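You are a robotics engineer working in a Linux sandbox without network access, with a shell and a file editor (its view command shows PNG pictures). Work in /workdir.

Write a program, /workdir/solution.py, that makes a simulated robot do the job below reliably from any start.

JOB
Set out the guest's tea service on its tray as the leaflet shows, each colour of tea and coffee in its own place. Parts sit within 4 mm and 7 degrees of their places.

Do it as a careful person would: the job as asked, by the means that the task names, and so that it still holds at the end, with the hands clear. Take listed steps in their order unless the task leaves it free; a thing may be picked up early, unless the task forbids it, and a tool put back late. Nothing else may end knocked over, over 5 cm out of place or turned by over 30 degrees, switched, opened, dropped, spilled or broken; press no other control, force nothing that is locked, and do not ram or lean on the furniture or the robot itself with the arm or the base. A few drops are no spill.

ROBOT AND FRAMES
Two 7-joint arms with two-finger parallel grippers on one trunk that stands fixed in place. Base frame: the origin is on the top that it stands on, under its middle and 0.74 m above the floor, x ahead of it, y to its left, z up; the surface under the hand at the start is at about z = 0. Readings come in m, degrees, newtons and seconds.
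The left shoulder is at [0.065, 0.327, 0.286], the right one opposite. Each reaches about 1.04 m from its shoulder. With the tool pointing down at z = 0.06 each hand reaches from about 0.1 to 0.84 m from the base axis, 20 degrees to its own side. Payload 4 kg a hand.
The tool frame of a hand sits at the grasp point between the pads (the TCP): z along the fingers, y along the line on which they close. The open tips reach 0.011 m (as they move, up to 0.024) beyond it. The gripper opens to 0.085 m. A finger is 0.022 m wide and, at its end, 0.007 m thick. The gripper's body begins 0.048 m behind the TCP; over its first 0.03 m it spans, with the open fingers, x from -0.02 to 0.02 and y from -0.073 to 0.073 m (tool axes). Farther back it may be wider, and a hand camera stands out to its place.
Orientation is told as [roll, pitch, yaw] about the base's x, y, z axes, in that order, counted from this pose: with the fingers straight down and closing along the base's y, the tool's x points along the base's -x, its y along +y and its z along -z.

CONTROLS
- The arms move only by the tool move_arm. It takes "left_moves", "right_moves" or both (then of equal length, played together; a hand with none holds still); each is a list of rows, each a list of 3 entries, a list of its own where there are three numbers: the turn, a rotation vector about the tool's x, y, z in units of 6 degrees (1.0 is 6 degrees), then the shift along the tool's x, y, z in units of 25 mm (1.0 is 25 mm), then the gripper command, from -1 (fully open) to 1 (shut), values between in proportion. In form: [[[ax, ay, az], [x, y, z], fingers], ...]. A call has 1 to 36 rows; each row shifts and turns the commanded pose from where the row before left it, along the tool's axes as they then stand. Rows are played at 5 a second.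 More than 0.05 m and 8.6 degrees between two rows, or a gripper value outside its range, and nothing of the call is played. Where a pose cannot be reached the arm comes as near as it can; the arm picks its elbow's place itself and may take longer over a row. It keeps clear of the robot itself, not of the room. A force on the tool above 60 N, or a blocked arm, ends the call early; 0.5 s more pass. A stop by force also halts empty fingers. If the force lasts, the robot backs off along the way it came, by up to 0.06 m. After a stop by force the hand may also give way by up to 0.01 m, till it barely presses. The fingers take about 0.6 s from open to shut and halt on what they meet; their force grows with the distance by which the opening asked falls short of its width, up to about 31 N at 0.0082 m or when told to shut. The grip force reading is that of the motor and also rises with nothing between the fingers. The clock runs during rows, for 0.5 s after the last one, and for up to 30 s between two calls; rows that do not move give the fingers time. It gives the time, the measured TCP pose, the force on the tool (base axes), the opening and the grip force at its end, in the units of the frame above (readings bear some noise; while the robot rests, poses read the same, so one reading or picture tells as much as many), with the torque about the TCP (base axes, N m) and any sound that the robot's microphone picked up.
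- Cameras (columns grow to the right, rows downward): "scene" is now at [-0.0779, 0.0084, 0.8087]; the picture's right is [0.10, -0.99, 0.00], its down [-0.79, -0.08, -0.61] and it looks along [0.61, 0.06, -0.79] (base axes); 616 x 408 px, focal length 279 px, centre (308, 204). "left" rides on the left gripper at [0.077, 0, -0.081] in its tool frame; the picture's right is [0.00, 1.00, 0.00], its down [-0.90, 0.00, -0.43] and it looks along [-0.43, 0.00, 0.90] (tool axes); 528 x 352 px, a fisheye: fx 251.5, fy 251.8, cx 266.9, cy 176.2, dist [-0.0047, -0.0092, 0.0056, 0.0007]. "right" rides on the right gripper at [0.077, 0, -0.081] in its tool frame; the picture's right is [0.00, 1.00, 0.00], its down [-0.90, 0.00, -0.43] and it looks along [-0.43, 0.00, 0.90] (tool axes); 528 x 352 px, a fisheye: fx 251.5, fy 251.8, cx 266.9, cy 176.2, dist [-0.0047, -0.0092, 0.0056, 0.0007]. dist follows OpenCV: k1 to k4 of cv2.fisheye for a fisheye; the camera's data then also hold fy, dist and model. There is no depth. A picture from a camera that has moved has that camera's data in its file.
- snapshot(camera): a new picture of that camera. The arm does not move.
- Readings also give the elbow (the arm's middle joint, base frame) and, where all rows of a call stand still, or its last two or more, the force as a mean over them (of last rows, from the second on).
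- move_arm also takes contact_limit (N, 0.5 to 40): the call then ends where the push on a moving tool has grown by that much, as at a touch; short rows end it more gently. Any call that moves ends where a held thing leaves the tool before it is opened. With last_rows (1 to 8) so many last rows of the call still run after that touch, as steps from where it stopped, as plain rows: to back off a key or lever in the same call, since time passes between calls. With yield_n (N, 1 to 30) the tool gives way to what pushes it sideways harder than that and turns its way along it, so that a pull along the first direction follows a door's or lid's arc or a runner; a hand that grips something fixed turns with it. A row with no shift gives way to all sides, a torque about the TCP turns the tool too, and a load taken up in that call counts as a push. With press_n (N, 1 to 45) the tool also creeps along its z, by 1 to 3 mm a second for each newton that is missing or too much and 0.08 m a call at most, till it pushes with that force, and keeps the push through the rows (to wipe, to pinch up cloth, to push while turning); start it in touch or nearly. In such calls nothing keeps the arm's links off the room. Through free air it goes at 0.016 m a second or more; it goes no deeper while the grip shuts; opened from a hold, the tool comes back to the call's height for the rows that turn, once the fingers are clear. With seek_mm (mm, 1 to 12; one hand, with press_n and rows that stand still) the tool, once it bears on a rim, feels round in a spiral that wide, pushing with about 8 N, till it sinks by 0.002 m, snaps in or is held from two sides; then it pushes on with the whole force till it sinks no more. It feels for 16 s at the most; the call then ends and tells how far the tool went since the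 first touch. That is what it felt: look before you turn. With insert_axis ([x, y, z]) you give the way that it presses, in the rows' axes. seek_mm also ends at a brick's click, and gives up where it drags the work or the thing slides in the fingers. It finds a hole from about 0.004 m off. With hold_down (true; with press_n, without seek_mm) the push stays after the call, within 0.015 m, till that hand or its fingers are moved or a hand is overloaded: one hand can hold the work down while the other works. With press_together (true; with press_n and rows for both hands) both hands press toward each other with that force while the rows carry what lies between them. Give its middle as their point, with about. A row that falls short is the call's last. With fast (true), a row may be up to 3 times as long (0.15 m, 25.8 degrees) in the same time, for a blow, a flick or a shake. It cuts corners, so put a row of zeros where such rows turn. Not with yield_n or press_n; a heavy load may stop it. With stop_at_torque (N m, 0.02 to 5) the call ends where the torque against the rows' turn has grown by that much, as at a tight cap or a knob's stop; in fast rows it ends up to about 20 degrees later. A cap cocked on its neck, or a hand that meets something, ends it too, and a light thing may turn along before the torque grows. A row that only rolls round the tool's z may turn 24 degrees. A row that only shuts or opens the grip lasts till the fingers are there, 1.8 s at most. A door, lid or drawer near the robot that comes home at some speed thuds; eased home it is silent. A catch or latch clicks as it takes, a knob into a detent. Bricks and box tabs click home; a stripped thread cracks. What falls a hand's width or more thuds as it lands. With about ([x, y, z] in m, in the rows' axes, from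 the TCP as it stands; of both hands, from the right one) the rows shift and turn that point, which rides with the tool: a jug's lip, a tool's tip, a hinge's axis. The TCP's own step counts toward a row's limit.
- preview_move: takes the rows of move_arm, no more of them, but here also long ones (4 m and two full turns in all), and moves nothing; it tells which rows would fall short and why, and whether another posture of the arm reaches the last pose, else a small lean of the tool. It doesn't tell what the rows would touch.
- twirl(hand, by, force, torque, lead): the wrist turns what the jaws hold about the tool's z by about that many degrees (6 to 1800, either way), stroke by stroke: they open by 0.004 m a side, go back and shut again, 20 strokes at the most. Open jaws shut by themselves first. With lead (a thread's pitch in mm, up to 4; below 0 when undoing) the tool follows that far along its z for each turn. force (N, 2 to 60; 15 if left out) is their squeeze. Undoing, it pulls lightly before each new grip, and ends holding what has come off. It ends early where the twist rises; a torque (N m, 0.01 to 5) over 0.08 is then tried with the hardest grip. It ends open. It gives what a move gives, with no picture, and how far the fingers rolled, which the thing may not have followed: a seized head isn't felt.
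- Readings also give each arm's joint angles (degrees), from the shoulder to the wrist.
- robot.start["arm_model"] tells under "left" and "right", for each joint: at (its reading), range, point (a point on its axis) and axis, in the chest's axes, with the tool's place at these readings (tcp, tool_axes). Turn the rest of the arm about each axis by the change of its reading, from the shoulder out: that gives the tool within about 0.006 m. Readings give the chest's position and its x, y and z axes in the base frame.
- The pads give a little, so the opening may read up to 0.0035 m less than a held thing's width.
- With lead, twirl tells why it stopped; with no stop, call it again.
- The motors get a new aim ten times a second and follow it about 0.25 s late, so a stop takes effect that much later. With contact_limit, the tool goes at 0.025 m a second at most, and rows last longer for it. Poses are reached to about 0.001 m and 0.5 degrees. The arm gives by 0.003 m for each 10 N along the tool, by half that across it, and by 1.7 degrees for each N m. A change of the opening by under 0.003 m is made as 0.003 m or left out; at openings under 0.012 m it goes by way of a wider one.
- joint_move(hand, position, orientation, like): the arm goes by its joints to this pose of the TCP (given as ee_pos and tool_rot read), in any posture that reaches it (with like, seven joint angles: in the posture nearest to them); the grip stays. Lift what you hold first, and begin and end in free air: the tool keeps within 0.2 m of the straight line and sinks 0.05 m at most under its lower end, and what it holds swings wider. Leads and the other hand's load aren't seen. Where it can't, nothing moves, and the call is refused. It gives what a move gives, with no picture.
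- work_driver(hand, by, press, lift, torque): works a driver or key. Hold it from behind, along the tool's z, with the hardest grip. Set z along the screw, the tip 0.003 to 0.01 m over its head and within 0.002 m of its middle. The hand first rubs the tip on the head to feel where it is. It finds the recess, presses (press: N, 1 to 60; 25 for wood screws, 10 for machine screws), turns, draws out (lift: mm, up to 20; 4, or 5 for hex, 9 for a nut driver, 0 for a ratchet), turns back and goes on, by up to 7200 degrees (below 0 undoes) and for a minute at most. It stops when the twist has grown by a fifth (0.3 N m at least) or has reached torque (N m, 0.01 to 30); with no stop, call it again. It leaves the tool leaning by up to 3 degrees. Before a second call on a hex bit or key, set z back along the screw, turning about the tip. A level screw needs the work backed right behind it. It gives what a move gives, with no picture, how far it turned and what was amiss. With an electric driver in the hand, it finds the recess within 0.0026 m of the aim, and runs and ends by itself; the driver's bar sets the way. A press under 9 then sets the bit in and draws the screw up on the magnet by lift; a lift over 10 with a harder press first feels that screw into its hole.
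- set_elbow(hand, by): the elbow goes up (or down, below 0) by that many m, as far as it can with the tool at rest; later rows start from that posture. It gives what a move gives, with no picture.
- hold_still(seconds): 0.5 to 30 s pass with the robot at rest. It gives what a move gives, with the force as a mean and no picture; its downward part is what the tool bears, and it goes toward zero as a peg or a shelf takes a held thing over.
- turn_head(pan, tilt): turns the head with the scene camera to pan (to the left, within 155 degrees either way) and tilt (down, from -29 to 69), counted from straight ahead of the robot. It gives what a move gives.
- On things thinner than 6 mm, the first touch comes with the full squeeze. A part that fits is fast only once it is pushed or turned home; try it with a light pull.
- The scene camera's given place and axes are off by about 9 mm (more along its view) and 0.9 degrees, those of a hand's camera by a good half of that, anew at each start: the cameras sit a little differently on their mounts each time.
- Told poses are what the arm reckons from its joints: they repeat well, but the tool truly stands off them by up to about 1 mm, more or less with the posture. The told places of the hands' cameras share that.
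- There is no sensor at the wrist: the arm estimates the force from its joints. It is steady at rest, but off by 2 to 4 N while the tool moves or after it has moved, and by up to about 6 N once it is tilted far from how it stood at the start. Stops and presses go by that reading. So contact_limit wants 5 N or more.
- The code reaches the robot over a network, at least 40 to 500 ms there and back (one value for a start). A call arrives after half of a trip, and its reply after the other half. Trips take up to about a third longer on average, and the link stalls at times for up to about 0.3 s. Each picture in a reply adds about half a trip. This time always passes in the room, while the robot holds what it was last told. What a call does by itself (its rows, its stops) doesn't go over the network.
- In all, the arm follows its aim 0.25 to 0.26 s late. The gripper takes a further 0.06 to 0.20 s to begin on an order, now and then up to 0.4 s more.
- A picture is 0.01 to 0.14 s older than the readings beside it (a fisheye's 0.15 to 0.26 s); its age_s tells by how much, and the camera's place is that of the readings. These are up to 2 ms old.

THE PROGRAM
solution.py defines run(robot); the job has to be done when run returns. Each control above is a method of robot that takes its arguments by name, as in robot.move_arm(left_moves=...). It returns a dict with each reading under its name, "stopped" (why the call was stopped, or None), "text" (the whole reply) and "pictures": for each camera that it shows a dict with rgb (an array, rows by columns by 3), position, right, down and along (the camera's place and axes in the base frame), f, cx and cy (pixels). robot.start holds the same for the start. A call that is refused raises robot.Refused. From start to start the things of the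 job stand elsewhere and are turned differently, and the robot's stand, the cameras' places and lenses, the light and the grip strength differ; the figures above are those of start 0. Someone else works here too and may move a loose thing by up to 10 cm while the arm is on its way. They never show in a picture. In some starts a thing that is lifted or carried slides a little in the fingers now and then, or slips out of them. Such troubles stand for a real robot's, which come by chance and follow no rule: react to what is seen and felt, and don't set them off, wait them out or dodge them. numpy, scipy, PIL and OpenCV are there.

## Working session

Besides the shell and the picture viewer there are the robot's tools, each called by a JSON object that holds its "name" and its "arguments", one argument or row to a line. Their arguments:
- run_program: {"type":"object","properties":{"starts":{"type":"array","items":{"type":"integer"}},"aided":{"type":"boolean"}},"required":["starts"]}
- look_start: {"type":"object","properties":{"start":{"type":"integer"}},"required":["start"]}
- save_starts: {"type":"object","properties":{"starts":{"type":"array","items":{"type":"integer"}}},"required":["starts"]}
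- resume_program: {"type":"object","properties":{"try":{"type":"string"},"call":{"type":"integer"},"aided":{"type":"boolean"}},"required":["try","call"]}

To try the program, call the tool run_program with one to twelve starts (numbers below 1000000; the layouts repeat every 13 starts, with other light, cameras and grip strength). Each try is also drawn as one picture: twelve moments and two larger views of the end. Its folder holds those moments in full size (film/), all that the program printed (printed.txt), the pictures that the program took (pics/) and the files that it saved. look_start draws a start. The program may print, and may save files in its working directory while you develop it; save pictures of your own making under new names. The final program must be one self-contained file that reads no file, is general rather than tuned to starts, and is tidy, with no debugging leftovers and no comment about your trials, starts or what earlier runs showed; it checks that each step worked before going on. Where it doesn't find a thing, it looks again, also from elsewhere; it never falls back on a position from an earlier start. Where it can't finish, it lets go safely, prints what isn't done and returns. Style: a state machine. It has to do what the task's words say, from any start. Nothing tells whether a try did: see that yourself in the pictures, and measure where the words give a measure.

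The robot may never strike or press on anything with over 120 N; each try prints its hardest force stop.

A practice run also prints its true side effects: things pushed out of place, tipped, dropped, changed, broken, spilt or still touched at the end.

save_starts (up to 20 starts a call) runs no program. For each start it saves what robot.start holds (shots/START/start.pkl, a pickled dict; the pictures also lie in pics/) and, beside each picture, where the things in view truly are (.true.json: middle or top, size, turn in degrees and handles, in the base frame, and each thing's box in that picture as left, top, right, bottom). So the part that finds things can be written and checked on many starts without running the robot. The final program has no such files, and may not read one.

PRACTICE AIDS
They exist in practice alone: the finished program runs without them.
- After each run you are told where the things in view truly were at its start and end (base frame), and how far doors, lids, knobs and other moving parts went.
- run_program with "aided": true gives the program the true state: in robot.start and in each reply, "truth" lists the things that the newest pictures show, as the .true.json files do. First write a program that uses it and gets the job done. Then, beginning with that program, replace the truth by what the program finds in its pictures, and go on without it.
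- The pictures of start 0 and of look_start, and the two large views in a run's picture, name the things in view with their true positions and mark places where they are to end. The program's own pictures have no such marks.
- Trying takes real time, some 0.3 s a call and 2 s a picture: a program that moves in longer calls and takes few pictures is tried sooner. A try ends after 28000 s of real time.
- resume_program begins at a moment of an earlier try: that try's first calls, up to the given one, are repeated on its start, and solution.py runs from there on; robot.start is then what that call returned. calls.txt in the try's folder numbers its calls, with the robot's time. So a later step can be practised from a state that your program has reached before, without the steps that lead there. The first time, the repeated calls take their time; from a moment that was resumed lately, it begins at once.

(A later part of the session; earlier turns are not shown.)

```bash
cd /workdir && cat src/d_vision.py src/e_parts.py
```

```text
# --------------------------------------------------------------------------- pictures

TONES = np.array([[1 / 3, 1.4, -0.6], [1 / 3, -1.4, -0.6], [1 / 3, 0.0, 1.2]], np.float32)
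POCKET_HUE = np.array([0.065, -0.115])


@dataclass(frozen=True)
class Hue:
    """A colour: its palest and deepest tint as (log r/g, log b/g), and the spread about them.

    light: the brightness, as a share of a picture's usual one, that rules the colour out, and that fully suits it."""

    pale: tuple
    deep: tuple
    spread: float
    light: tuple = (-1.0, 0.0)


WHITE = Hue((0.0, 0.02), (0.0, -0.02), 0.028, light=(0.3, 0.55))


def doubled(normals):
    """Directions with their angles doubled, so that opposite ones agree."""
    return np.c_[normals[:, 0] ** 2 - normals[:, 1] ** 2, 2 * normals[:, 0] * normals[:, 1]]


def told_camera(picture):
    """A camera's pose as its picture tells it: x to the right, y down, z along the view."""
    axes = np.array([picture[name] for name in ("right", "down", "along")], float)
    return Pose(picture["position"], Rotation.from_matrix(axes.T).as_matrix())


class View:
    """A picture of a hand camera. That rides on the arm's tool, so its pose is taken from there."""

    def __init__(self, picture, arm):
        rgb = np.asarray(picture["rgb"], np.float32)
        self.focal = np.array([picture["f"], picture.get("fy", picture["f"])])
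        self.centre = np.array([picture["cx"], picture["cy"]])
        self.dist = picture["dist"] if picture.get("model") == "fisheye" else None
        self.tool, self.opening, self.cast = arm.pose, arm.opening, arm.cast
        self.tones = cv2.GaussianBlur(rgb, (0, 0), 0.7) @ TONES
        self.place(self.tool @ arm.mount, rough=not arm.calibrated)
        dx, dy = (cv2.Sobel(self.tones, cv2.CV_32F, *order) / 8 for order in ((1, 0), (0, 1)))
        energy = (dx * dx + dy * dy).sum(axis=2)
        grain = float(np.sqrt(np.median(energy[60:260, 120:400])))
        floor = (1.5 * grain + 0.015 * self.tones[..., 0]) ** 2
        flow = np.dstack([(dx * dx - dy * dy).sum(axis=2), 2 * (dx * dy).sum(axis=2)])
        self.flow = cv2.GaussianBlur(flow / (energy + floor)[..., None], (0, 0), 0.8)
        soft = cv2.GaussianBlur(rgb, (0, 0), 1.2)
        logs = np.log(soft + 6)
        self.chroma, self.glare = logs[..., ::2] - logs[..., 1:2], soft.min(axis=2) > 225

    def likeness(self, hue, cells=...):
        """How like the hue the pixels are, from 0 to 1."""
        pale, deep, cast, (poor, good) = np.float32([hue.pale, hue.deep, self.cast, hue.light])
        apart = (self.chroma[cells] - cast) * ~self.glare[cells][..., None] - pale
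        apart -= np.clip(apart @ (deep - pale) / np.sum((deep - pale) ** 2), 0, 1)[..., None] * (deep - pale)
        light = self.tones[..., 0][cells] / self.usual_light
        return (np.exp(-0.5 * (apart[..., 0] ** 2 + apart[..., 1] ** 2) / hue.spread ** 2)
                * np.clip((light - poor) / (good - poor), 0, 1))

    def place(self, camera, rough=False):
        """Sets the camera's pose, and with it the pixels that the fingers and the picture's border block."""
        self.eye, self.axes = camera.p, camera.R.T
        height, width = self.tones.shape[:2]
        blocked = np.ones((height, width), np.uint8)
        blocked[4:-4, 4:-4] = 0
        if self.dist is not None:
            rows, columns = np.ogrid[:height, :width]
            blocked[np.hypot(columns - self.centre[0], rows - self.centre[1]) > self.focal[0]] = 1
        fingers, size = np.zeros_like(blocked), 37 if rough else 9
        for slabs in hand(round(self.opening / MM)).pieces[:4]:
            for corners in self.project(self.tool(slabs.corners)):
                cv2.fillConvexPoly(fingers, cv2.convexHull(corners.round().astype(np.int32)), 1)
        self.blocked = (blocked | cv2.dilate(fingers, np.ones((size, size), np.uint8))).astype(bool)
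        self.usual_light = np.median(self.tones[..., 0][~self.blocked])

    def softened(self):
        """The view with wider edges, which a rough guess of an outline still meets."""
        view = copy.copy(self)
        view.flow = cv2.GaussianBlur(self.flow, (0, 0), 1.8)
        return view

    def project(self, points):
        local = (np.asarray(points) - self.eye) @ self.axes.T
        if self.dist is None:
            return self.centre + self.focal * local[..., :2] / np.maximum(local[..., 2:], 1e-3)
        side = np.maximum(np.hypot(local[..., 0], local[..., 1]), 1e-12)
        angle = np.arctan2(side, local[..., 2]).clip(max=1.4)
        bent = angle * np.polyval([*self.dist[::-1], 1.0], angle * angle)
        return self.centre + self.focal * local[..., :2] * (bent / side)[..., None]

    def cells(self, pixels):
        """Row and column of each pixel, kept inside the picture."""
        height, width = self.blocked.shape
        return ((pixels[..., 1] + 0.5).astype(int).clip(0, height - 1),
                (pixels[..., 0] + 0.5).astype(int).clip(0, width - 1))

    def sees(self, points):
        return ~self.blocked[self.cells(self.project(points))]

    def trace(self, points, tangents):
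        """Where edge points show, their normals there, and the pixels they move across per metre of shift."""
        pixels = self.project(points)
        slopes = (self.project(points[:, None] + 1e-5 * np.eye(3)) - pixels[:, None]) / 1e-5
        normals = unit(np.einsum("nk,nki->ni", tangents, slopes))[:, ::-1] * [-1, 1]
        return pixels, normals, np.einsum("nki,ni->nk", slopes, normals)

    def nearest_edges(self, pixels, normals, span, two_toned=False, masked=True):
        """The offset along each normal to the best edge within span pixels, and whether there is one.

        With two_toned, only edges count that get darker along the normal; with masked, none on the fingers."""
        steps = np.arange(-span - 1.5, span + 1.6, 0.5)
        grid = (pixels[:, None] + normals[:, None] * steps[:, None]).astype(np.float32)
        tones = cv2.remap(self.tones, grid[..., 0], grid[..., 1], cv2.INTER_CUBIC)
        change = tones[:, :-2] - tones[:, 2:]
        strength = change[..., 0] if two_toned else np.linalg.norm(change, axis=2)
        before, here, after = strength[:, :-2], strength[:, 1:-1], strength[:, 2:]
        steps, grid = steps[2:-2], grid[:, 2:-2]
        cells = self.cells(grid)
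        aligned = (self.flow[cells] * doubled(normals)[:, None]).sum(axis=2)
        merit = (np.sqrt(here.clip(0)) * (here >= before) * (here > after) * (aligned > 0.25)
                 * ~(self.blocked[cells] & masked) * np.exp(-0.8 * (steps / span) ** 2))
        best, rows = merit.argmax(axis=1), np.arange(len(pixels))
        a, b, c = before[rows, best], here[rows, best], after[rows, best]
        return steps[best] + 0.25 * (a - c) / np.minimum(a - 2 * b + c, -1e-9), merit[rows, best] > 0


def unhidden(points, view, others):
    """Which of the points neither the fingers nor the others (pairs of solid and pose) hide."""
    seen = view.sees(points)
    for other, place in others:
        inverse = place.inverse
        seen[seen] = ~other.hides(inverse(points[seen]), inverse(view.eye), slack=-1 * MM)
    return seen


def visible_outline(solid, pose, view, others=()):
    """Points and tangents of the solid's edges that show in the view."""
    points, tangents = solid.outline(pose.inverse(view.eye))
    points, tangents = pose(points), tangents @ pose.R.T
    seen = unhidden(points, view, others)
    return points[seen], tangents[seen]


def agreement(solid, pose, view, shifts, most=70):
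    """For each shift of the pose: the summed agreement of outline and picture, and how much of the outline shows."""
    points, tangents = solid.outline(pose.inverse(view.eye))
    pick = np.linspace(0, len(points) - 1, min(most, len(points))).astype(int)
    points, tangents = pose(points[pick]), tangents[pick] @ pose.R.T
    _, normals, _ = view.trace(points, tangents)
    results = []
    for first in range(0, len(shifts), 500):
        cells = view.cells(view.project(points + shifts[first:first + 500, None]))
        seen = ~view.blocked[cells]
        fits = (view.flow[cells] * doubled(normals)).sum(axis=2)
        results.append([(fits * seen).mean(axis=1), seen.mean(axis=1)])
    return np.hstack(results)


def grid(half_x, half_y, step, heights=(0.0,)):
    xs, ys = (np.arange(-int(half / step), int(half / step) + 1) * step for half in (half_x, half_y))
    return np.array(list(itertools.product(xs, ys, heights)))


def robust_solve(J, offsets, scale, stiffness, drift, weights=1.0):
    """The step that best explains the offsets (pixels), held back toward where the unknowns began."""
    step = np.zeros(J.shape[1])
    for _ in range(5):
        w = weights / (1 + ((offsets - J @ step) / scale) ** 2)
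        step = np.linalg.solve((J.T * w) @ J + np.diag(stiffness), (J.T * w) @ offsets - stiffness * drift)
    return step


@dataclass
class Fit:
    pose: Pose
    support: float
    count: int


def align(solid, pose, views, slack, spans=(4, 2.5, 1.5, 1.5), others=(), axes=np.eye(3), pivot=None, focus=None):
    """Moves the solid until its outline lies on the pictures' edges.

    slack tells how freely it may shift along (mm) and turn about (degrees) the given axes, through pivot.
    With focus, edges near that point count most."""
    slack = np.maximum(np.r_[np.array(slack[:3]) * MM, np.radians(slack[3:])], 1e-7)
    pivot = pose(solid.middle) if pivot is None else pivot
    drift, support, count = np.zeros(6), 0.0, 0
    for span in spans:
        rows, offsets, weights, count = [], [], [], 0
        for view in views:
            points, tangents = visible_outline(solid, pose, view, others)
            if len(points) < 5:
                continue
            pixels, normals, slopes = view.trace(points, tangents)
            offset, found = view.nearest_edges(pixels, normals, span, solid.two_toned)
            rows.append(np.c_[slopes @ axes, np.cross(points - pivot, slopes) @ axes][found])
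            offsets.append(offset[found])
            distance = np.linalg.norm(points[found] - focus, axis=1) if focus is not None else 0 * offset[found]
            weights.append(1 / (1 + (distance / 0.07) ** 2))
            count += len(points)
        if not rows or sum(map(len, rows)) < 8:
            return Fit(pose, 0.0, count)
        J, offsets = np.vstack(rows), np.concatenate(offsets)
        step = robust_solve(J, offsets, max(0.5, span / 3), 1 / slack ** 2, drift, np.concatenate(weights))
        support = float((np.abs(offsets - J @ step) < 1.0).sum() / count)
        pose = pose.turned(axes @ step[3:], pivot).shifted(axes @ step[:3])
        pivot, drift = pivot + axes @ step[:3], drift + step
    return Fit(pose, support, count)


def seek_tray(views, near, reach, spread):
    """The level pose, within reach (m, x and y) and spread (degrees) of near, at which the tray shows best."""
    distance = min(np.linalg.norm(view.eye - near.p) for view in views)
    shifts, guesses = grid(*reach, 0.003 + 0.004 * distance), []
    for yaw in range(-spread, spread + 1, 2 if distance < 0.6 else 4):
        pose = level(*near.p, near.yaw + yaw)
        scores = np.mean([agreement(TRAY, pose, view, shifts, 150)[0] for view in views], axis=0)
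        guesses.append((scores.max(), pose.shifted(shifts[scores.argmax()])))
    return max(guesses, key=lambda pair: pair[0])


def calibrate(views, mount, tray, known):
    """Refines a hand camera's pose in the tool's frame from pictures of the tray and the open pads.

    The tray's pose is refined with it, though only a little if that is known."""
    drift = np.zeros(9)
    stiffness = 1 / np.r_[[8 * MM] * 3, [0.015] * 3, [0.2 * MM, 0.2 * MM, 0.0006] if known else np.ones(3)] ** 2
    for span, on_pads in ((12, 0), (12, 0), (9, 0), (7, 0), (5, 0), (3, 0), (3, 6), (3, 4), (2, 2.5), (1.5, 2), (1.5, 1.5)):
        rows, offsets, count = [], [], 0
        for view in views:
            outlines = [(*visible_outline(TRAY, tray, view), span, True),
                        (view.tool(PAD_EDGES[0]), PAD_EDGES[1] @ view.tool.R.T, on_pads, False)]
            for points, tangents, reach, of_tray in outlines:
                if len(points) < 5 or not reach:
                    continue
                pixels, normals, slopes = view.trace(points, tangents)
                offset, found = view.nearest_edges(pixels, normals, reach, True, masked=of_tray)
                moved = np.c_[slopes[:, :2], np.cross(points - tray.p, slopes)[:, 2]] * of_tray
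                rows.append(np.c_[-slopes @ view.axes.T, -np.cross(points - view.eye, slopes) @ view.axes.T, moved][found])
                offsets.append(offset[found])
                count += len(points)
        if count < 100:
            return mount, Fit(tray, 0.0, count)
        J, offsets = np.vstack(rows), np.concatenate(offsets)
        step = robust_solve(J, offsets, max(0.5, span / 4, on_pads / 3), stiffness, drift)
        mount, drift = mount @ Pose(step[:3], turn(step[3:6])), drift + step
        tray = tray.turned(step[8] * EZ, tray.p).shifted([*step[6:8], 0])
        for view in views:
            view.place(view.tool @ mount)
    return mount, Fit(tray, float((np.abs(offsets - J @ step) < 1.0).sum() / count), count)


def colour_cast(views, tray):
    """A camera's colour cast, from the pale floors of the tray's pockets."""
    centres = SAUCER_POCKETS + [(row, column) for row in CAPSULE_ROWS.values() for column in CAPSULE_COLUMNS]
    points = tray(np.vstack([circle(6, FLOOR, MM, centre)[0] for centre in centres]))
    samples = [view.chroma[view.cells(view.project(points[view.sees(points)]))] for view in views]
    return np.median(np.vstack(samples), axis=0) - POCKET_HUE


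# --------------------------------------------------------------------------- the parts and their places

PITCHES = (0, 10, -10, 20, -20, *range(30, 136, 15), *range(-30, -136, -15))
FROM_BELOW = (*range(120, 181, 15), *range(-120, -180, -15))
ALONG = (0, 20, -20, 38, -38)
ALL_ROUND = tuple(range(-180, 180, 15))


@dataclass(frozen=True)
class Hold:
    """How the jaws take a part, in mm and degrees in the part's frame.

    The finger tips pass one of the spots by one of the depths and to one of the sides. The jaws close along y (along z
    if endwise), turned by one of the yaws, and lean about that line by one of the pitches. With feel, the tips first
    touch down."""

    width: float
    squeeze: float
    spots: tuple
    depths: tuple
    yaws: tuple = (0,)
    pitches: tuple = PITCHES
    sides: tuple = (0,)
    endwise: bool = False
    feel: bool = False


@dataclass(frozen=True, eq=False)
class Kind:
    """A sort of part.

    fold: in how many turns about its upright axis it looks the same (0 for round).
    lying: the tilts at which it rests when it has fallen over, and rolls: its turns about its own axis then.
    body: the part without its handle.
    sign: points (mm) on a plate's notch or print, which tell its top from its foot."""

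    name: str
    solid: Solid
    hue: Hue
    fold: int
    lying: tuple = ()
    holds: tuple = ()
    body: Solid = None
    rolls: tuple = (0,)
    sign: tuple = ()

    @property
    def thin(self):
        """Whether the part is a thin plate, which stands only in its holder or its slot."""
        return any(hold.width < 6 for hold in self.holds)

    @property
    def turns(self):
        return [Pose(R=about(EZ, yaw)) for yaw in range(0, 360, 360 // (self.fold or 24))]


def by_ends(height):
    """The hold by foot and top, for a part that lies with no room at its sides."""
    return Hold(height, 3, ((0, 0, height / 2),), (6, 3), (0, 180), (0,), endwise=True)


def face(xs, zs):
    """Points in the middle plane of a plate."""
    return tuple(itertools.product(xs, [0], zs))


def by_edges(width, spots, square, **way):
    """The holds for a plate that lies flat: the tips touch down beside it by a corner, or at the square pitches."""
    return tuple(Hold(width, 4, spots, (depth,), pitches=pitches, feel=True, **way)
                 for depth, pitches in ((-9.5, (45, -45)), (1, square)))


BY_SIDES = (Hold(37.2, 3, ((0, 0, 46),), (10, 7, 4)), by_ends(50))
BY_WAIST = (Hold(28.4, 4.5, ((0, 0, 15),), (6, 3, 0)), by_ends(28.5),
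            Hold(36.2, 4, ((0, 0, 0.5),), (8, 5), pitches=FROM_BELOW))

LOWER = Kind("lower divider", LOWER_DIVIDER, Hue((0.14, -0.28), (0.2, -0.6), 0.06), 2, (90,),
             (Hold(3, 3, face((0, 20, -20), [24]), (8,)),
              *by_edges(32, face(ALONG, [16]), (0,), yaws=(0, 180), endwise=True)),
             rolls=(90, -90), sign=face((-2, 2), range(22, 29)))
UPPER = Kind("upper divider", UPPER_DIVIDER, Hue((0.36, -0.03), (0.78, -0.24), 0.105), 2, (90,),
             (Hold(3, 3, face((20, -20), [30]), (10,)),
              *by_edges(40, face(ALONG, [20]), (0,), yaws=(0, 180), endwise=True)),
             rolls=(90, -90), sign=face((-2, 2), range(4, 12)))
BREAKFAST = Kind("breakfast tea", CARTON, Hue((0.65, -0.06), (1.1, -0.08), 0.08), 4, (90, 180), BY_SIDES)
MINT = Kind("mint tea", CARTON, Hue((-0.35, -0.29), (-0.6, -0.5), 0.07), 4, (90, 180), BY_SIDES)
CAMOMILE = Kind("camomile tea", CARTON, Hue((0.13, -0.72), (0.17, -1.15), 0.07), 4, (90, 180), BY_SIDES)
BERRY = Kind("berry tea", CARTON, Hue((0.23, 0.4), (0.42, 0.7), 0.07), 4, (90, 180), BY_SIDES)
MILK = Kind("milk pot", MILK_POT, Hue((0.0, 0.0), (-0.05, 0.09), 0.035), 0, (79, 180),
            (Hold(36.4, 4.0, ((0, 0, 25.5),), (13, 9, 6)), by_ends(26),
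             Hold(29.5, 4.5, ((0, 0, 8),), (4, 1), pitches=FROM_BELOW)))
TEAL = Kind("teal capsule", CAPSULE, Hue((-0.7, 0.03), (-2.6, 0.1), 0.14), 0, (102, 141, 180), BY_WAIST)
GOLD = Kind("gold capsule", CAPSULE, Hue((0.12, -0.42), (0.25, -1.1), 0.09), 0, (102, 141, 180), BY_WAIST)
WELCOME = Kind("welcome card", CARD, Hue((0.0, -0.04), (0.025, -0.085), 0.022), 2, (90,),
               (Hold(4, 4, ((0, 0, 72),), (12,)), *by_edges(60, face([0], (45, 60, 25, 75, 10)), (90, -90), yaws=(90,))),
               rolls=(90, -90), sign=face(range(-18, 19, 3), range(54, 78, 2)))
WATER = Kind("water bottle", BOTTLE, Hue((-0.22, 0.17), (-0.36, 0.25), 0.03), 0, (90,),
             (Hold(29, 12, ((0, 0, 125.5),), (11,), pitches=(0, 10, -10, 20, -20)),
              Hold(50.4, 9, ((0, 0, 55), (0, 0, 70)), (10,), pitches=(45, -45, 60, -60, 75, -75, 90, -90))))
PLATE = Kind("saucer", SAUCER, WHITE, 0, (),
             (Hold(34, 9, ((0, 34.5, 12), (0, -34.5, 12)), (2,), pitches=(0,), feel=True),))
COFFEE_CUP = Kind("cup", CUP, WHITE, 1, (86, 61, 180),
                  (Hold(56, 9, ((0, 0, 48), (0, 0, 36), (0, 0, 26)), (16, 8, 4), yaws=ALL_ROUND),
                   Hold(56, 9, ((0, 0, 28),), (8,), (0, 180), ALL_ROUND, sides=(17, -17), endwise=True)),
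                  CUP_BODY, (50, -50))

DIVIDERS = (LOWER, UPPER)

# Things of the room that are no part of the job, and have to be left alone.
BYSTANDERS = [Kind("case", CASE, Hue((-0.06, -0.19), (-0.11, -0.28), 0.04), 2),
              Kind("booklet", BOOKLET, Hue((-0.025, -0.02), (0.035, -0.07), 0.035, light=(1.2, 1.45)), 2),
              Kind("beaker", BEAKER, Hue((0.0, 0.05), (0.02, -0.03), 0.06, light=(0.7, 0.45)), 0)]


@dataclass(eq=False)
class Thing:
    """A part where it was seen last; studied once it has been looked at there from all sides.

    merit tells whether the pictures show such a part there at all, rank which of two fits is the truer."""

    kind: Kind
    pose: Pose
    merit: float = 0.0
    rank: float = 0.0
    studied: bool = False

    @property
    def fallen(self):
        return self.pose.tilt > 35

    @property
    def upright(self):
        return self.pose.tilt < 9

    @property
    def middle(self):
        return self.pose(self.kind.solid.middle)

    @property
    def shape(self):
        return self.kind.solid, self.pose


@dataclass(frozen=True, eq=False)
class Place:
    """Where a part belongs, in mm and degrees in the tray's frame.

    entry is how deep the part goes in, and leeway how far short of that it may stop and still count as in.
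    drops are the heights from which it may be let go there."""

    kind: Kind
    at: tuple
    yaw: float
    entry: float
    leeway: float = 2.2
    drops: tuple = (0,)

    def on(self, tray):
        return tray @ level(*np.array(self.at) * MM, self.yaw)

    def holds(self, thing, tray):
        """Whether the part sits in this place."""
        off = self.on(tray).inverse @ thing.pose
        return (thing.kind is self.kind and np.hypot(*off.p[:2]) < 4 * MM and abs(off.p[2]) < 3 * MM and off.tilt < 6
                and (not self.kind.fold or abs(wrap(off.yaw, 360 / self.kind.fold)) < 5))


def carton_place(kind, x, y):
    return Place(kind, (BOX[0] + 24.2 * x, BOX[1] + 24.2 * y, 8), 0, 40, 10, drops=(0, 3, 6))


LEAFLET_STEPS = [
    Place(LOWER, (*BOX, 8), 90, 26, 4),
    Place(UPPER, (*BOX, 8), 0, 32, 4),
    carton_place(BREAKFAST, -1, -1), carton_place(MINT, -1, 1),
    carton_place(CAMOMILE, 1, -1), carton_place(BERRY, 1, 1),
    *(Place(kind, (CAPSULE_ROWS[kind.name], column, 7), 0, 8)
      for kind in (MILK, TEAL, GOLD) for column in CAPSULE_COLUMNS),
    *(Place(WATER, (*pocket, 7), 0, 20, 10) for pocket in BOTTLE_POCKETS),
    Place(WELCOME, (*CARD_SLOT, 7.5), 90, 20, 10),
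    *(Place(PLATE, (*pocket, 7), 0, 8) for pocket in SAUCER_POCKETS),
    *(Place(COFFEE_CUP, (*pocket, 16), 90, 5) for pocket in SAUCER_POCKETS),
]
```

```bash
cd /workdir && cat src/f_finding.py
```

```text
# --------------------------------------------------------------------------- the table and what stands on it

CELL = 3 * MM
TILE = 0.05
TABLE_HUE = Hue((0.055, -0.085), (0.08, -0.125), 0.02)
MAT_HUE = Hue((-0.11, 0.11), (-0.16, 0.15), 0.025)


def tints(views, points, hue, blur=1.0, bridge=1):
    """For each view and point: how like the hue the picture is there, and how much that view counts.

    Gaps in the colour of up to bridge pixels are filled."""
    likeness, weights = [], []
    for view in views:
        at = view.cells(view.project(points))
        filled = cv2.morphologyEx(view.likeness(hue), cv2.MORPH_CLOSE, np.ones((bridge, bridge), np.uint8))
        likeness.append(cv2.GaussianBlur(filled, (0, 0), blur)[at])
        weights.append(np.float32(~view.blocked[at] / np.linalg.norm(points - view.eye, axis=1) ** 2))
    return np.array(likeness), np.array(weights)


def mean_tint(views, points, hue, blur=1.0, bridge=1):
    likeness, weights = tints(views, points, hue, blur, bridge)
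    return (likeness * weights).sum(axis=0) / (weights.sum(axis=0) + 1)


def clearance(points, shapes, enough=0.03):
    """The least distance from the points to the shapes (pairs of solid and pose), up to enough."""
    least = enough
    for solid, pose in shapes:
        near = points[np.linalg.norm(points - pose(solid.middle), axis=1) < solid.reach + least]
        if len(near):
            least = min(least, solid.distance(pose.inverse(near)).min())
    return least


class Table:
    """What stays put: the top, the tray, the mats, the leaflet, and things that are no part of the job.

    filled holds the tray's places that have their parts."""

    def __init__(self, tray, views, filled):
        self.tray, self.filled = tray, filled
        self.frame = tray @ Pose([-0.45, -0.7, 0])
        self.size = (250, 440)
        self.cells = self.frame(np.array(list(np.ndindex(*self.size, 1))) * CELL)
        self.leaflet = self.find_leaflet(views)
        self.mats = self.find_mats(views)
        self.holders = {}
        taken = self.under([(TRAY, tray), *self.mats], 6 * MM)
        bare = self.opened(mean_tint(views, self.cells, TABLE_HUE) > 0.5) | taken
        labels, _ = ndimage.label(bare)
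        self.top = np.zeros(self.size, bool)
        self.top[ndimage.find_objects(labels)[labels[self.index(tray.p)] - 1]] = True
        local = self.leaflet.inverse(self.cells)
        self.behind_leaflet = ((local[:, 2] < 0) & (np.abs(local[:, 1]) < 0.216)).reshape(self.size)
        self.clutter = np.zeros((0, 3))

    def index(self, points):
        at = np.round(self.frame.inverse(points)[..., :2] / CELL).astype(int)
        return at[..., 0].clip(0, self.size[0] - 1), at[..., 1].clip(0, self.size[1] - 1)

    def opened(self, mask, size=3):
        return ndimage.binary_opening(mask.reshape(self.size), np.ones((size, size)))

    def under(self, shapes, margin):
        """The cells that the shapes stand over."""
        mask = np.zeros(self.size, np.uint8)
        for solid, pose in shapes:
            cv2.fillConvexPoly(mask, cv2.convexHull(np.c_[self.index(pose(solid.skin))[::-1]].astype(np.int32)), 1)
        return ndimage.distance_transform_edt(mask == 0) * CELL <= margin

    def find_leaflet(self, views):
        shifts, best = grid(0.07, 0.1, 4 * MM), []
        for yaw in np.arange(-12, 12.1, 1.2):
            pose = self.tray @ Pose([-0.19, 0, 8 * MM], about(EZ, yaw) @ about(EY, 59))
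            fits, seen = np.sum([agreement(LEAFLET, pose, view, shifts, 80) for view in views], axis=0)
            score = fits / (seen + 0.2)
            best.append((score.max(), pose.shifted(shifts[score.argmax()])))
        score, pose = max(best, key=lambda pair: pair[0])
        if score < 0.2:
            raise Trouble("the leaflet's stand was not found")
        return align(LEAFLET, pose, views, (10, 10, 0, 0, 0, 3)).pose

    def find_mats(self, views):
        labels, count = ndimage.label(self.opened(mean_tint(views, self.cells + EZ * MAT, MAT_HUE) > 0.4))
        patches = [self.cells[labels.ravel() == label] for label in range(1, count + 1)]
        mats = []
        for side in (-1, 1):
            own = [patch for patch in patches
                   if len(patch) > 150 and 0.15 < side * self.tray.inverse(patch.mean(axis=0))[1] < 0.46]
            if own:
                centre, size, yaw = cv2.minAreaRect(np.vstack(own)[:, :2].astype(np.float32))
                x, y = (np.array(size) + CELL) / 2 / MM
                mats.append((Solid(Block((-x, -y, 0), (x, y, MAT / MM))), level(*centre, 0, yaw)))
        return mats

    def map_clutter(self, views, things):
        """Notes where things stand that are no part of the job, from the colour of the top."""
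        bare = np.zeros(len(self.cells), bool)
        for hue, z in ((TABLE_HUE, 0.0), (MAT_HUE, MAT)):
            likeness, weights = tints(views, self.cells + EZ * z, hue)
            bare |= ((likeness > 0.3) & (weights > 0)).any(axis=0)
        known = self.under([(TRAY, self.tray), *self.mats, *(thing.shape for thing in things)], 12 * MM)
        strange = (~bare & (weights > 0).any(axis=0)).reshape(self.size) & ~known & ~self.behind_leaflet
        strange = self.opened(strange & ndimage.binary_erosion(self.top, iterations=5), 5)
        spread = np.indices(self.size).sum(axis=0) % 2 == 0
        self.clutter = np.vstack([self.cells[(strange & spread).ravel()] + EZ * z for z in (0.02, 0.04, 0.06, 0.08)])

    def inside_mat(self, points):
        """How far the points lie inside a mat's border; below zero outside."""
        return np.max([np.full(len(points), -1.0)] + [(mat.pieces[0].half - np.abs(pose.inverse(points)))[:, :2].min(axis=1)
                                                      for mat, pose in self.mats], axis=0)

    def on_tray(self, point):
        return bool((np.abs(self.tray.inverse(point)) < TRAY.pieces[0].half)[:2].all())

    def supports(self, points):
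        """The lowest and the highest level at which a part may stand at each of the points."""
        local, inside = self.tray.inverse(points), self.inside_mat(points)
        deck = np.max([(np.abs(local - piece.middle) < piece.half)[:, :2].all(axis=1) * 2 * piece.half[2]
                       for piece in TRAY.pieces], axis=0)
        levels = np.c_[np.where(deck > 0, 7.5 * MM, MAT * (inside > 6 * MM)), np.maximum(deck, MAT * (inside > -0.02))]
        for place in self.filled:
            if place.kind is PLATE:
                levels[np.linalg.norm(local[:, :2] / MM - place.at[:2], axis=1) < 52] = 16 * MM, 22 * MM
        return levels

    @property
    def shapes(self):
        return [(TRAY, self.tray), (LEAFLET_STAND, self.leaflet), *self.mats, *self.holders.values()]


# --------------------------------------------------------------------------- finding the parts

def best_views(views, point, most=3):
    """The views that show a point best, each with a weight."""
    weighed = [(view.eye[2] ** 0.5 / np.linalg.norm(view.eye - point) ** 2.5, view) for view in views
               if view.sees(point + grid(0.02, 0.02, 0.02)).mean() > 0.3]
    weighed = sorted(weighed, key=lambda pair: -pair[0])[:most]
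    return [(weight / weighed[0][0], view) for weight, view in weighed]


def edge_fits(solid, pose, view, others=()):
    """How well each visible point of the outline lies on an edge of the picture, from -1 to 1."""
    points, tangents = visible_outline(solid, pose, view, others)
    if len(points) < 3:
        return np.zeros(0)
    pixels, normals, _ = view.trace(points, tangents)
    return (view.flow[view.cells(pixels)] * doubled(normals)).sum(axis=1)


def evidence(kind, pose, views, others=()):
    """How well the pictures bear out the part at this pose: its edges, its colour, and how much of it shows."""
    edges = colour = shown = tinted = 0.0
    for weight, view in best_views(views, pose(kind.solid.middle)):
        fits = edge_fits(kind.solid, pose, view, others)
        share = weight / len(kind.solid.outline(pose.inverse(view.eye))[0])
        edges, shown = edges + share * fits.sum(), shown + share * len(fits)
        core = pose(kind.solid.core)
        core = core[unhidden(core, view, others)]
        colour += weight * view.likeness(kind.hue, view.cells(view.project(core))).sum()
        tinted += weight * len(core)
    return edges / (shown + 0.05), colour / (tinted + 2), shown


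def merit(kind, pose, views, others=()):
    """One figure for the evidence. Colour counts less with a cup, whose inside may lie in deep shade."""
    edges, colour, shown = evidence(kind, pose, views, others)
    return edges * min(1.0, (0.8 if kind.body else 0.5) + colour / 0.7) if shown > 0.2 else 0.0


def judged(kind, fit, views, others, favour):
    """The part at a fitted pose, its figures scaled by how likely such a pose is: the more upright the likelier."""
    score, favour = merit(kind, fit.pose, views, others), favour * (1 - fit.pose.tilt / 2500)
    return Thing(kind, fit.pose, favour * score, favour * (score + fit.support))


def likeliest(things):
    return max(things, key=lambda thing: thing.rank)


def stances(kind, fallen):
    """The ways a part may be turned, standing or lying."""
    step = np.degrees(4.5 * MM / kind.solid.reach)
    on_end = np.arange(0, 360 / kind.fold, step) if kind.fold > 1 else [0]
    if fallen and kind.lying:
        return [about(EZ, yaw) @ about(EY, tilt) @ about(EZ, 90) for tilt in kind.lying
                for yaw in (np.arange(0, 360, 1.4 * step) if tilt < 180 else on_end)]
    return [about(EZ, yaw) for yaw in on_end]


def rest_height(solid, R):
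    return -(solid.skin @ R[2]).min()


def resting(kind, spots, turns):
    """The part's poses on each of the spots, turned to each of the given axes."""
    return [Pose(spot - R @ kind.solid.middle * [1, 1, 0] + EZ * rest_height(kind.body or kind.solid, R), R)
            for spot in spots for R in turns]


def suspects(kind, fallen, cells, views, table):
    """The poses at which the part's outline and colour best match the pictures, best first."""
    body, turns = kind.body or kind.solid, stances(kind, fallen)
    if kind.thin and not fallen:
        cells = cells[table.inside_mat(cells) > 0.01]
    if not len(cells):
        return []
    floors = table.supports(cells)
    height = rest_height(body, turns[0]) + body.core.mean(axis=0) @ turns[0][2]
    middles = cells + EZ * (floors.mean(axis=1) + height)[:, None]
    tint = mean_tint(views, middles, kind.hue, blur=2.0, bridge={CARTON: 21, BOTTLE: 1 + 44 * fallen}.get(body, 1))
    chosen = np.flatnonzero(tint > 0.18)
    keys = np.floor(cells[chosen, :2] / TILE) @ [1000, 1]
    tiles = sorted((chosen[keys == key] for key in np.unique(keys)), key=lambda tile: -np.sort(tint[tile])[-30:].sum())
    found = []
    for tile in tiles[:200 if len(turns) == 1 else 20]:
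        twice = tile[floors[tile, 1] > floors[tile, 0]]
        spots = np.vstack([cells[tile] + EZ * floors[tile, :1], cells[twice] + EZ * floors[twice, 1:]])
        centre, seeing, best = spots.mean(axis=0), best_views(views, middles[tile].mean(axis=0)), []
        for R in turns:
            pose = Pose(centre - R @ body.middle * [1, 1, 0] + EZ * rest_height(body, R), R)
            total, shown = np.zeros(len(spots)), 0.25
            for weight, view in seeing:
                fits, seen = agreement(body, pose, view, spots - centre, most=50)
                total, shown = total + weight * fits, shown + weight * seen
            score = total / shown + 0.2 * tint[np.r_[tile, twice]]
            best.append((score.max(), pose.shifted(spots[score.argmax()] - centre)))
        found += sorted(best, key=lambda pair: -pair[0])[:3 if fallen else 1]
    return [pose for _, pose in sorted(found, key=lambda pair: -pair[0])]


def spun(pose, angles):
    return [pose @ Pose(R=about(EZ, angle)) for angle in angles]


def handle_edges(pose, views):
    """How well the pictures show the edges of a cup's handle at this pose."""
    return sum((edge_fits(HANDLE, pose, view, [(CUP_BODY, pose)]) - 0.2).sum() for view in views)


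def with_handle(pose, views):
    """Turns a cup about its axis to where the pictures show its handle: by its edges, and as white beside the cup."""
    def score(turned):
        total, rod = handle_edges(turned, views), turned(HANDLE.pieces[0].points)
        for view in views:
            beside = rod[unhidden(rod + 0.1 * unit(rod - view.eye), view, [(CUP_BODY, pose)])]
            total += 0.6 * (view.likeness(WHITE, view.cells(view.project(beside))) - 0.5).sum()
        return total

    return max((turned for turned in spun(pose, range(0, 360, 5)) if turned(HANDLE.skin)[:, 2].min() > -6 * MM),
               key=score, default=pose)


def right_way_up(thing, pose, views):
    """A plate's pose, or that turned top for foot: as its notch or print shows, or else as it was before."""
    solid, sign = thing.kind.solid, np.array(thing.kind.sign) * MM
    facing = [view for view in views
              if view.sees(pose(solid.core)).all() and abs(unit(view.eye - pose.p) @ pose.R[:, 1]) > 0.6]

    def score(choice):
        return (sum(np.linalg.norm(view.flow[view.cells(view.project(choice(sign)))], axis=1).sum() for view in facing),
                choice.R[:, 2] @ thing.pose.R[:, 2])

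    return max((pose, pose @ Pose(2 * solid.middle, about(EX, 180))), key=score)


def afloat(solid, pose, table):
    """How far the part's lowest point lies over the levels at which it may rest there, or under them."""
    skin = pose(solid.skin)
    lowest = skin[skin[:, 2].argmin()]
    low, high = table.supports(lowest[None])[0]
    return lowest[2] - np.clip(lowest[2], low, low if 5 < pose.tilt < 35 and not table.on_tray(lowest) else high)


def nearest_rest(kind, R):
    """The axes nearest to R with which the part rests on a level top."""
    axis, tilts = R[:, 2], (0, *kind.lying)
    if kind.fold > 1:
        axis, tilts = max([*R.T, *-R.T], key=lambda side: side[2]), (0,)
    tilt = angle_between(axis, EZ)
    return about(unit(np.cross(EZ, axis)), min(tilts, key=lambda rest: abs(rest - tilt)) - tilt) @ R


def settle(kind, pose, views, table, others=(), spans=(4, 2.5, 1.5, 1.5)):
    """Fits a part to the pictures: at rest on the level under it, unless another pose is clearly better."""
    solid, middle = kind.solid, pose(kind.solid.middle)
    views = [view for _, view in best_views(views, middle)]
    floors, spin = table.supports(middle[None])[0], 6 if kind.fold else 0
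    flats = resting(kind, [np.r_[middle[:2], floor] for floor in np.unique(floors)], [nearest_rest(kind, pose.R)])
    if solid is CARTON and views:
        shifts = grid(0.012, 0.012, 0.002)
        flats += [flat.shifted(shifts[sum(agreement(solid, flat, view, shifts)[0] for view in views).argmax()])
                  for flat in flats]
    if kind.thin and abs(pose.R[2, 0]) > 0.95:
        edge, foot = np.cross(flats[0].R[:, 1], EZ), np.r_[middle[:2], floors[0]]
        flats += [flats[0].turned(edge * np.radians(lean), foot) for lean in (-6, -3, 3, 6)]
    starts, fits = [pose], []
    for flat in flats:
        fit = align(solid, flat, views, (6, 6, 0, 0, 0, 8 if 35 < flat.tilt < 145 else spin), spans, others)
        fits.append(judged(kind, fit, views, others, 1.06))
    if pose.tilt < 35 and floors[0] < floors[1] and not kind.thin:
        flat = likeliest(fits).pose
        for yaw in range(0, 360, 45):
            astride = flat.turned(about(EZ, yaw) @ EX * (floors[1] - floors[0]) / solid.reach * 0.7, flat(solid.middle))
            astride = astride.at_height(floors[0] + rest_height(solid, astride.R))
            starts.append(align(solid, astride, views, (6, 6, 0, 0, 0, 0), spans, others).pose)
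    for start in starts:
        fit = align(solid, start, views, (6, 6, 4, 10, 10, spin), spans if start is pose else spans[-3:], others, start.R)
        gap = afloat(solid, fit.pose, table) / MM
        off_rest = max(angle_between(fit.pose.R[:, 2], flats[0].R[:, 2]), angle_between(fit.pose.R[2], flats[0].R[2]))
        if abs(gap) > 3.5 or off_rest > 4:
            skin = fit.pose(solid.skin)
            propped = np.ptp(table.supports(skin)) > 0 or clearance(skin, others) < 5 * MM
            favour = np.interp(gap, (-12, -2, 2, 10), (0.65, 1, 1, 0.88)) * (1 if propped else 0.88)
            fits.append(judged(kind, fit, views, others, favour))
    return likeliest(fits)


def follow_up(kind, pose, views, table, others):
    """The part fitted from a suspect pose: a list of one, or of none if the pictures do not bear it out at all."""
    if kind.body:
        seeing = [view for _, view in best_views(views, pose.p)]
        pose = with_handle(align(kind.body, pose, seeing, (6, 6, 3, 4, 4, 0), axes=pose.R).pose, seeing)
    return [settle(kind, pose, views, table, others)] if merit(kind, pose, views, others) > 0.15 else []


def rivals(thing, views, table, others):
    """Fits of the part about where it was seen, but resting another way up."""
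    def differs(pose):
        return angle_between(pose.R[:, 2], thing.pose.R[:, 2]) > 30

    cells, fits = table.cells[np.linalg.norm((table.cells - thing.middle)[:, :2], axis=1) < 0.02], []
    for fallen in (False, True):
        for pose in list(filter(differs, suspects(thing.kind, fallen, cells, views, table)))[:4]:
            fits += follow_up(thing.kind, pose, views, table, others)
    return [fit for fit in fits if differs(fit.pose)]


@lru_cache(maxsize=None)
def attitudes(kind):
    """Axes that are spread evenly over all the ways in which the part can be turned."""
    step, most = min(np.degrees(9 * MM / kind.solid.reach), 15), 180 if kind.lying else 50
    return [about(EZ, yaw) @ about(EY, tilt) @ about(EZ, spin) for tilt in np.arange(step / 2, most, step)
            for yaw in np.arange(0, 360, step / np.sin(np.radians(tilt)))
            for spin in (np.arange(0, 360 / kind.fold, step) if kind.fold > 1 else [0])]


def tumbled(kind, point, views, table, others):
    """Fits of a part near the point, however it may lean."""
    body, seeing = kind.body or kind.solid, [view for _, view in best_views(views, point)]
    if not seeing:
        return []
    soft, ray = [view.softened() for view in seeing], unit(point - seeing[0].eye)
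    deep = np.vstack([grid(3 * MM, 3 * MM, 3 * MM) + ray * depth * MM for depth in range(-24, 25, 4)])
    poses = [Pose(point - R @ body.middle, R) for R in attitudes(kind)]
    for looks, shifts, keep in ((soft[:1], grid(0.016, 0.016, 0.004), 80), (soft, deep, 16)):
        scores = [sum(agreement(body, pose, view, shifts, 50)[0] for view in looks) for pose in poses]
        poses = [poses[i].shifted(shifts[scores[i].argmax()]) for i in np.argsort(-np.max(scores, axis=1))[:keep]]
    fits = [align(body, pose, seeing, (6, 6, 6, 10, 10, 10 * (kind.fold > 1)), (6, 4, 2.5, 1.5), others, pose.R)
            for pose in poses]
    return [thing for fit in sorted(fits, key=lambda fit: -fit.support)[:3]
            for thing in follow_up(kind, fit.pose, views, table, others)]


def seated(place, tray, views, others, favour=1.12):
    """The part with its foot in its place, where it may lean a little: a list of one, if the pictures show it there."""
    kind, fits = place.kind, []
    views = [view for _, view in best_views(views, place.on(tray).p)]
    for lean in (0, -2.5, 2.5) if kind is WELCOME else (0,):
        start = place.on(tray) @ Pose(R=about(EX, lean))
        slack, spans = (1.2, 1.2, 0.3, 1.5, 1.5, {0: 0, 2: 0.5}.get(kind.fold, 4)), (5, 3, 1.5, 1.5)
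        if kind.body and len(views) > 1:
            start = align(kind.body, start, views, (*slack[:5], 0), spans, others, pivot=start.p).pose
            start = max(spun(start, np.arange(-18, 18.1, 1.5)), key=lambda turned: handle_edges(turned, views))
            spans = spans[-2:]
        fit = align(kind.solid, start, views, slack, spans, others, pivot=start.p)
        fits.append(judged(kind, fit, views, others, favour))
    return [likeliest(fits)] if likeliest(fits).merit > 0.35 * favour else []


def overlap(thing, other):
    """Whether two parts claim the same room; a saucer gives way to another one that lies on it."""
    apart = np.linalg.norm(thing.middle - other.middle)
    return apart < 0.012 or apart < 0.15 and {thing.kind, other.kind} != {PLATE} and any(
        clearance(a.pose(np.vstack([a.kind.solid.core, a.kind.solid.skin])), [b.shape]) < -1.2 * MM - 0.04 * apart
        for a, b in ((thing, other), (other, thing)))


def detect(wanted, views, table, known, near=None):
    """Looks in the views for the wanted parts (a list of kinds), clear of the known ones: standing, lying, then leaning.

    A cup's edges may be faint, so it is judged by its rank."""
    found, guesses = [], []
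    for fallen, leaning, enough in ((False, False, 0.52), (True, False, 0.4), (True, True, 0.45)):
        missing = list(wanted)
        for thing in found:
            missing.remove(thing.kind)
        free = ndimage.binary_dilation(table.top, iterations=2) & ~table.behind_leaflet
        taken = [thing.shape for thing in known + found if not (thing.kind is PLATE and thing in table.filled.values())]
        cells = table.cells[(free & ~table.under(taken, 0)).ravel()]
        if near is not None:
            cells = cells[np.linalg.norm((cells - near)[:, :2], axis=1) < 0.16]
        for kind in dict.fromkeys(missing):
            for pose in suspects(kind, fallen, cells, views, table)[:1 if leaning else 2 * missing.count(kind) + 3]:
                others = [thing.shape for thing in known + found if np.linalg.norm(thing.pose.p - pose.p) < 0.15]
                if leaning:
                    guesses += tumbled(kind, pose(kind.solid.middle), views, table, others)
                else:
                    guesses += follow_up(kind, pose, views, table, others)
        for guess in sorted(guesses, key=lambda thing: -thing.rank):
            shows = guess.rank > 2.2 * enough if guess.kind is COFFEE_CUP else guess.merit > enough
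            if shows and guess.kind in missing and not any(overlap(guess, other) for other in known + found):
                missing.remove(guess.kind)
                found.append(guess)
    return found


def in_hand(thing, held, view, keen):
    """The held part's pose in the tool's frame, from a picture.

    The part may have slid along the pads or swung about the line between them; keen takes any sign of that.
    A heavy part that was picked up from its side is likely to have swung."""
    kind = replace(thing.kind, solid=CAPSULE_CLOSE_UP) if thing.kind.solid is CAPSULE else thing.kind
    solid, pose, closing = kind.solid, view.tool @ held, view.tool.R[:, 1]
    endwise = abs(closing @ pose.R[:, 2]) > 0.7
    upright = view.tool.R[:, 2] if endwise else pose.R[:, 2]
    axes, spin = np.c_[np.cross(closing, upright), closing, upright], 3 * (kind.fold == 1 and not endwise)
    most_doubt = 0.08 if thing.fallen and kind in (COFFEE_CUP, WATER) else 1.0

    def fitted(start, slack):
        fit = align(solid, start, [view], slack, (5, 3, 1.5, 1.5), axes=axes, pivot=start(solid.middle * EZ))
        return merit(kind, fit.pose, [view]) + 0.1 * np.log(fit.count + 1), fit.pose

    if kind.thin and abs(closing @ pose.R[:, 1]) > 0.7:
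        return held
    steady = fitted(pose, (1.0, 0.5, 0, 0, 0, spin))
    shifts, starts = grid(0.014, 0.014, 0.002)[:, :2] @ view.tool.R[:, ::2].T, [pose]
    for swing in range(-60, 61, 4):
        swung = pose.turned(closing * np.radians(swing), view.tool(EZ * 0.01))
        fits, seen = agreement(solid, swung, view, shifts)
        starts.append(swung.shifted(shifts[(fits / (seen + 0.4) - 3 * np.linalg.norm(shifts, axis=1)).argmax()]))
    choices = [(steady[0] + 0.06 * (not keen), steady[1])]
    for start in starts:
        score, slid = fitted(start, (3, 0.4, 4, 0, 6, spin))
        moved = slid.apart(pose, solid.core)
        choices.append((score - min(6 * moved + (moved / 0.035) ** 2, most_doubt), slid))
    return view.tool.inverse @ max(choices, key=lambda pair: pair[0])[1]
```

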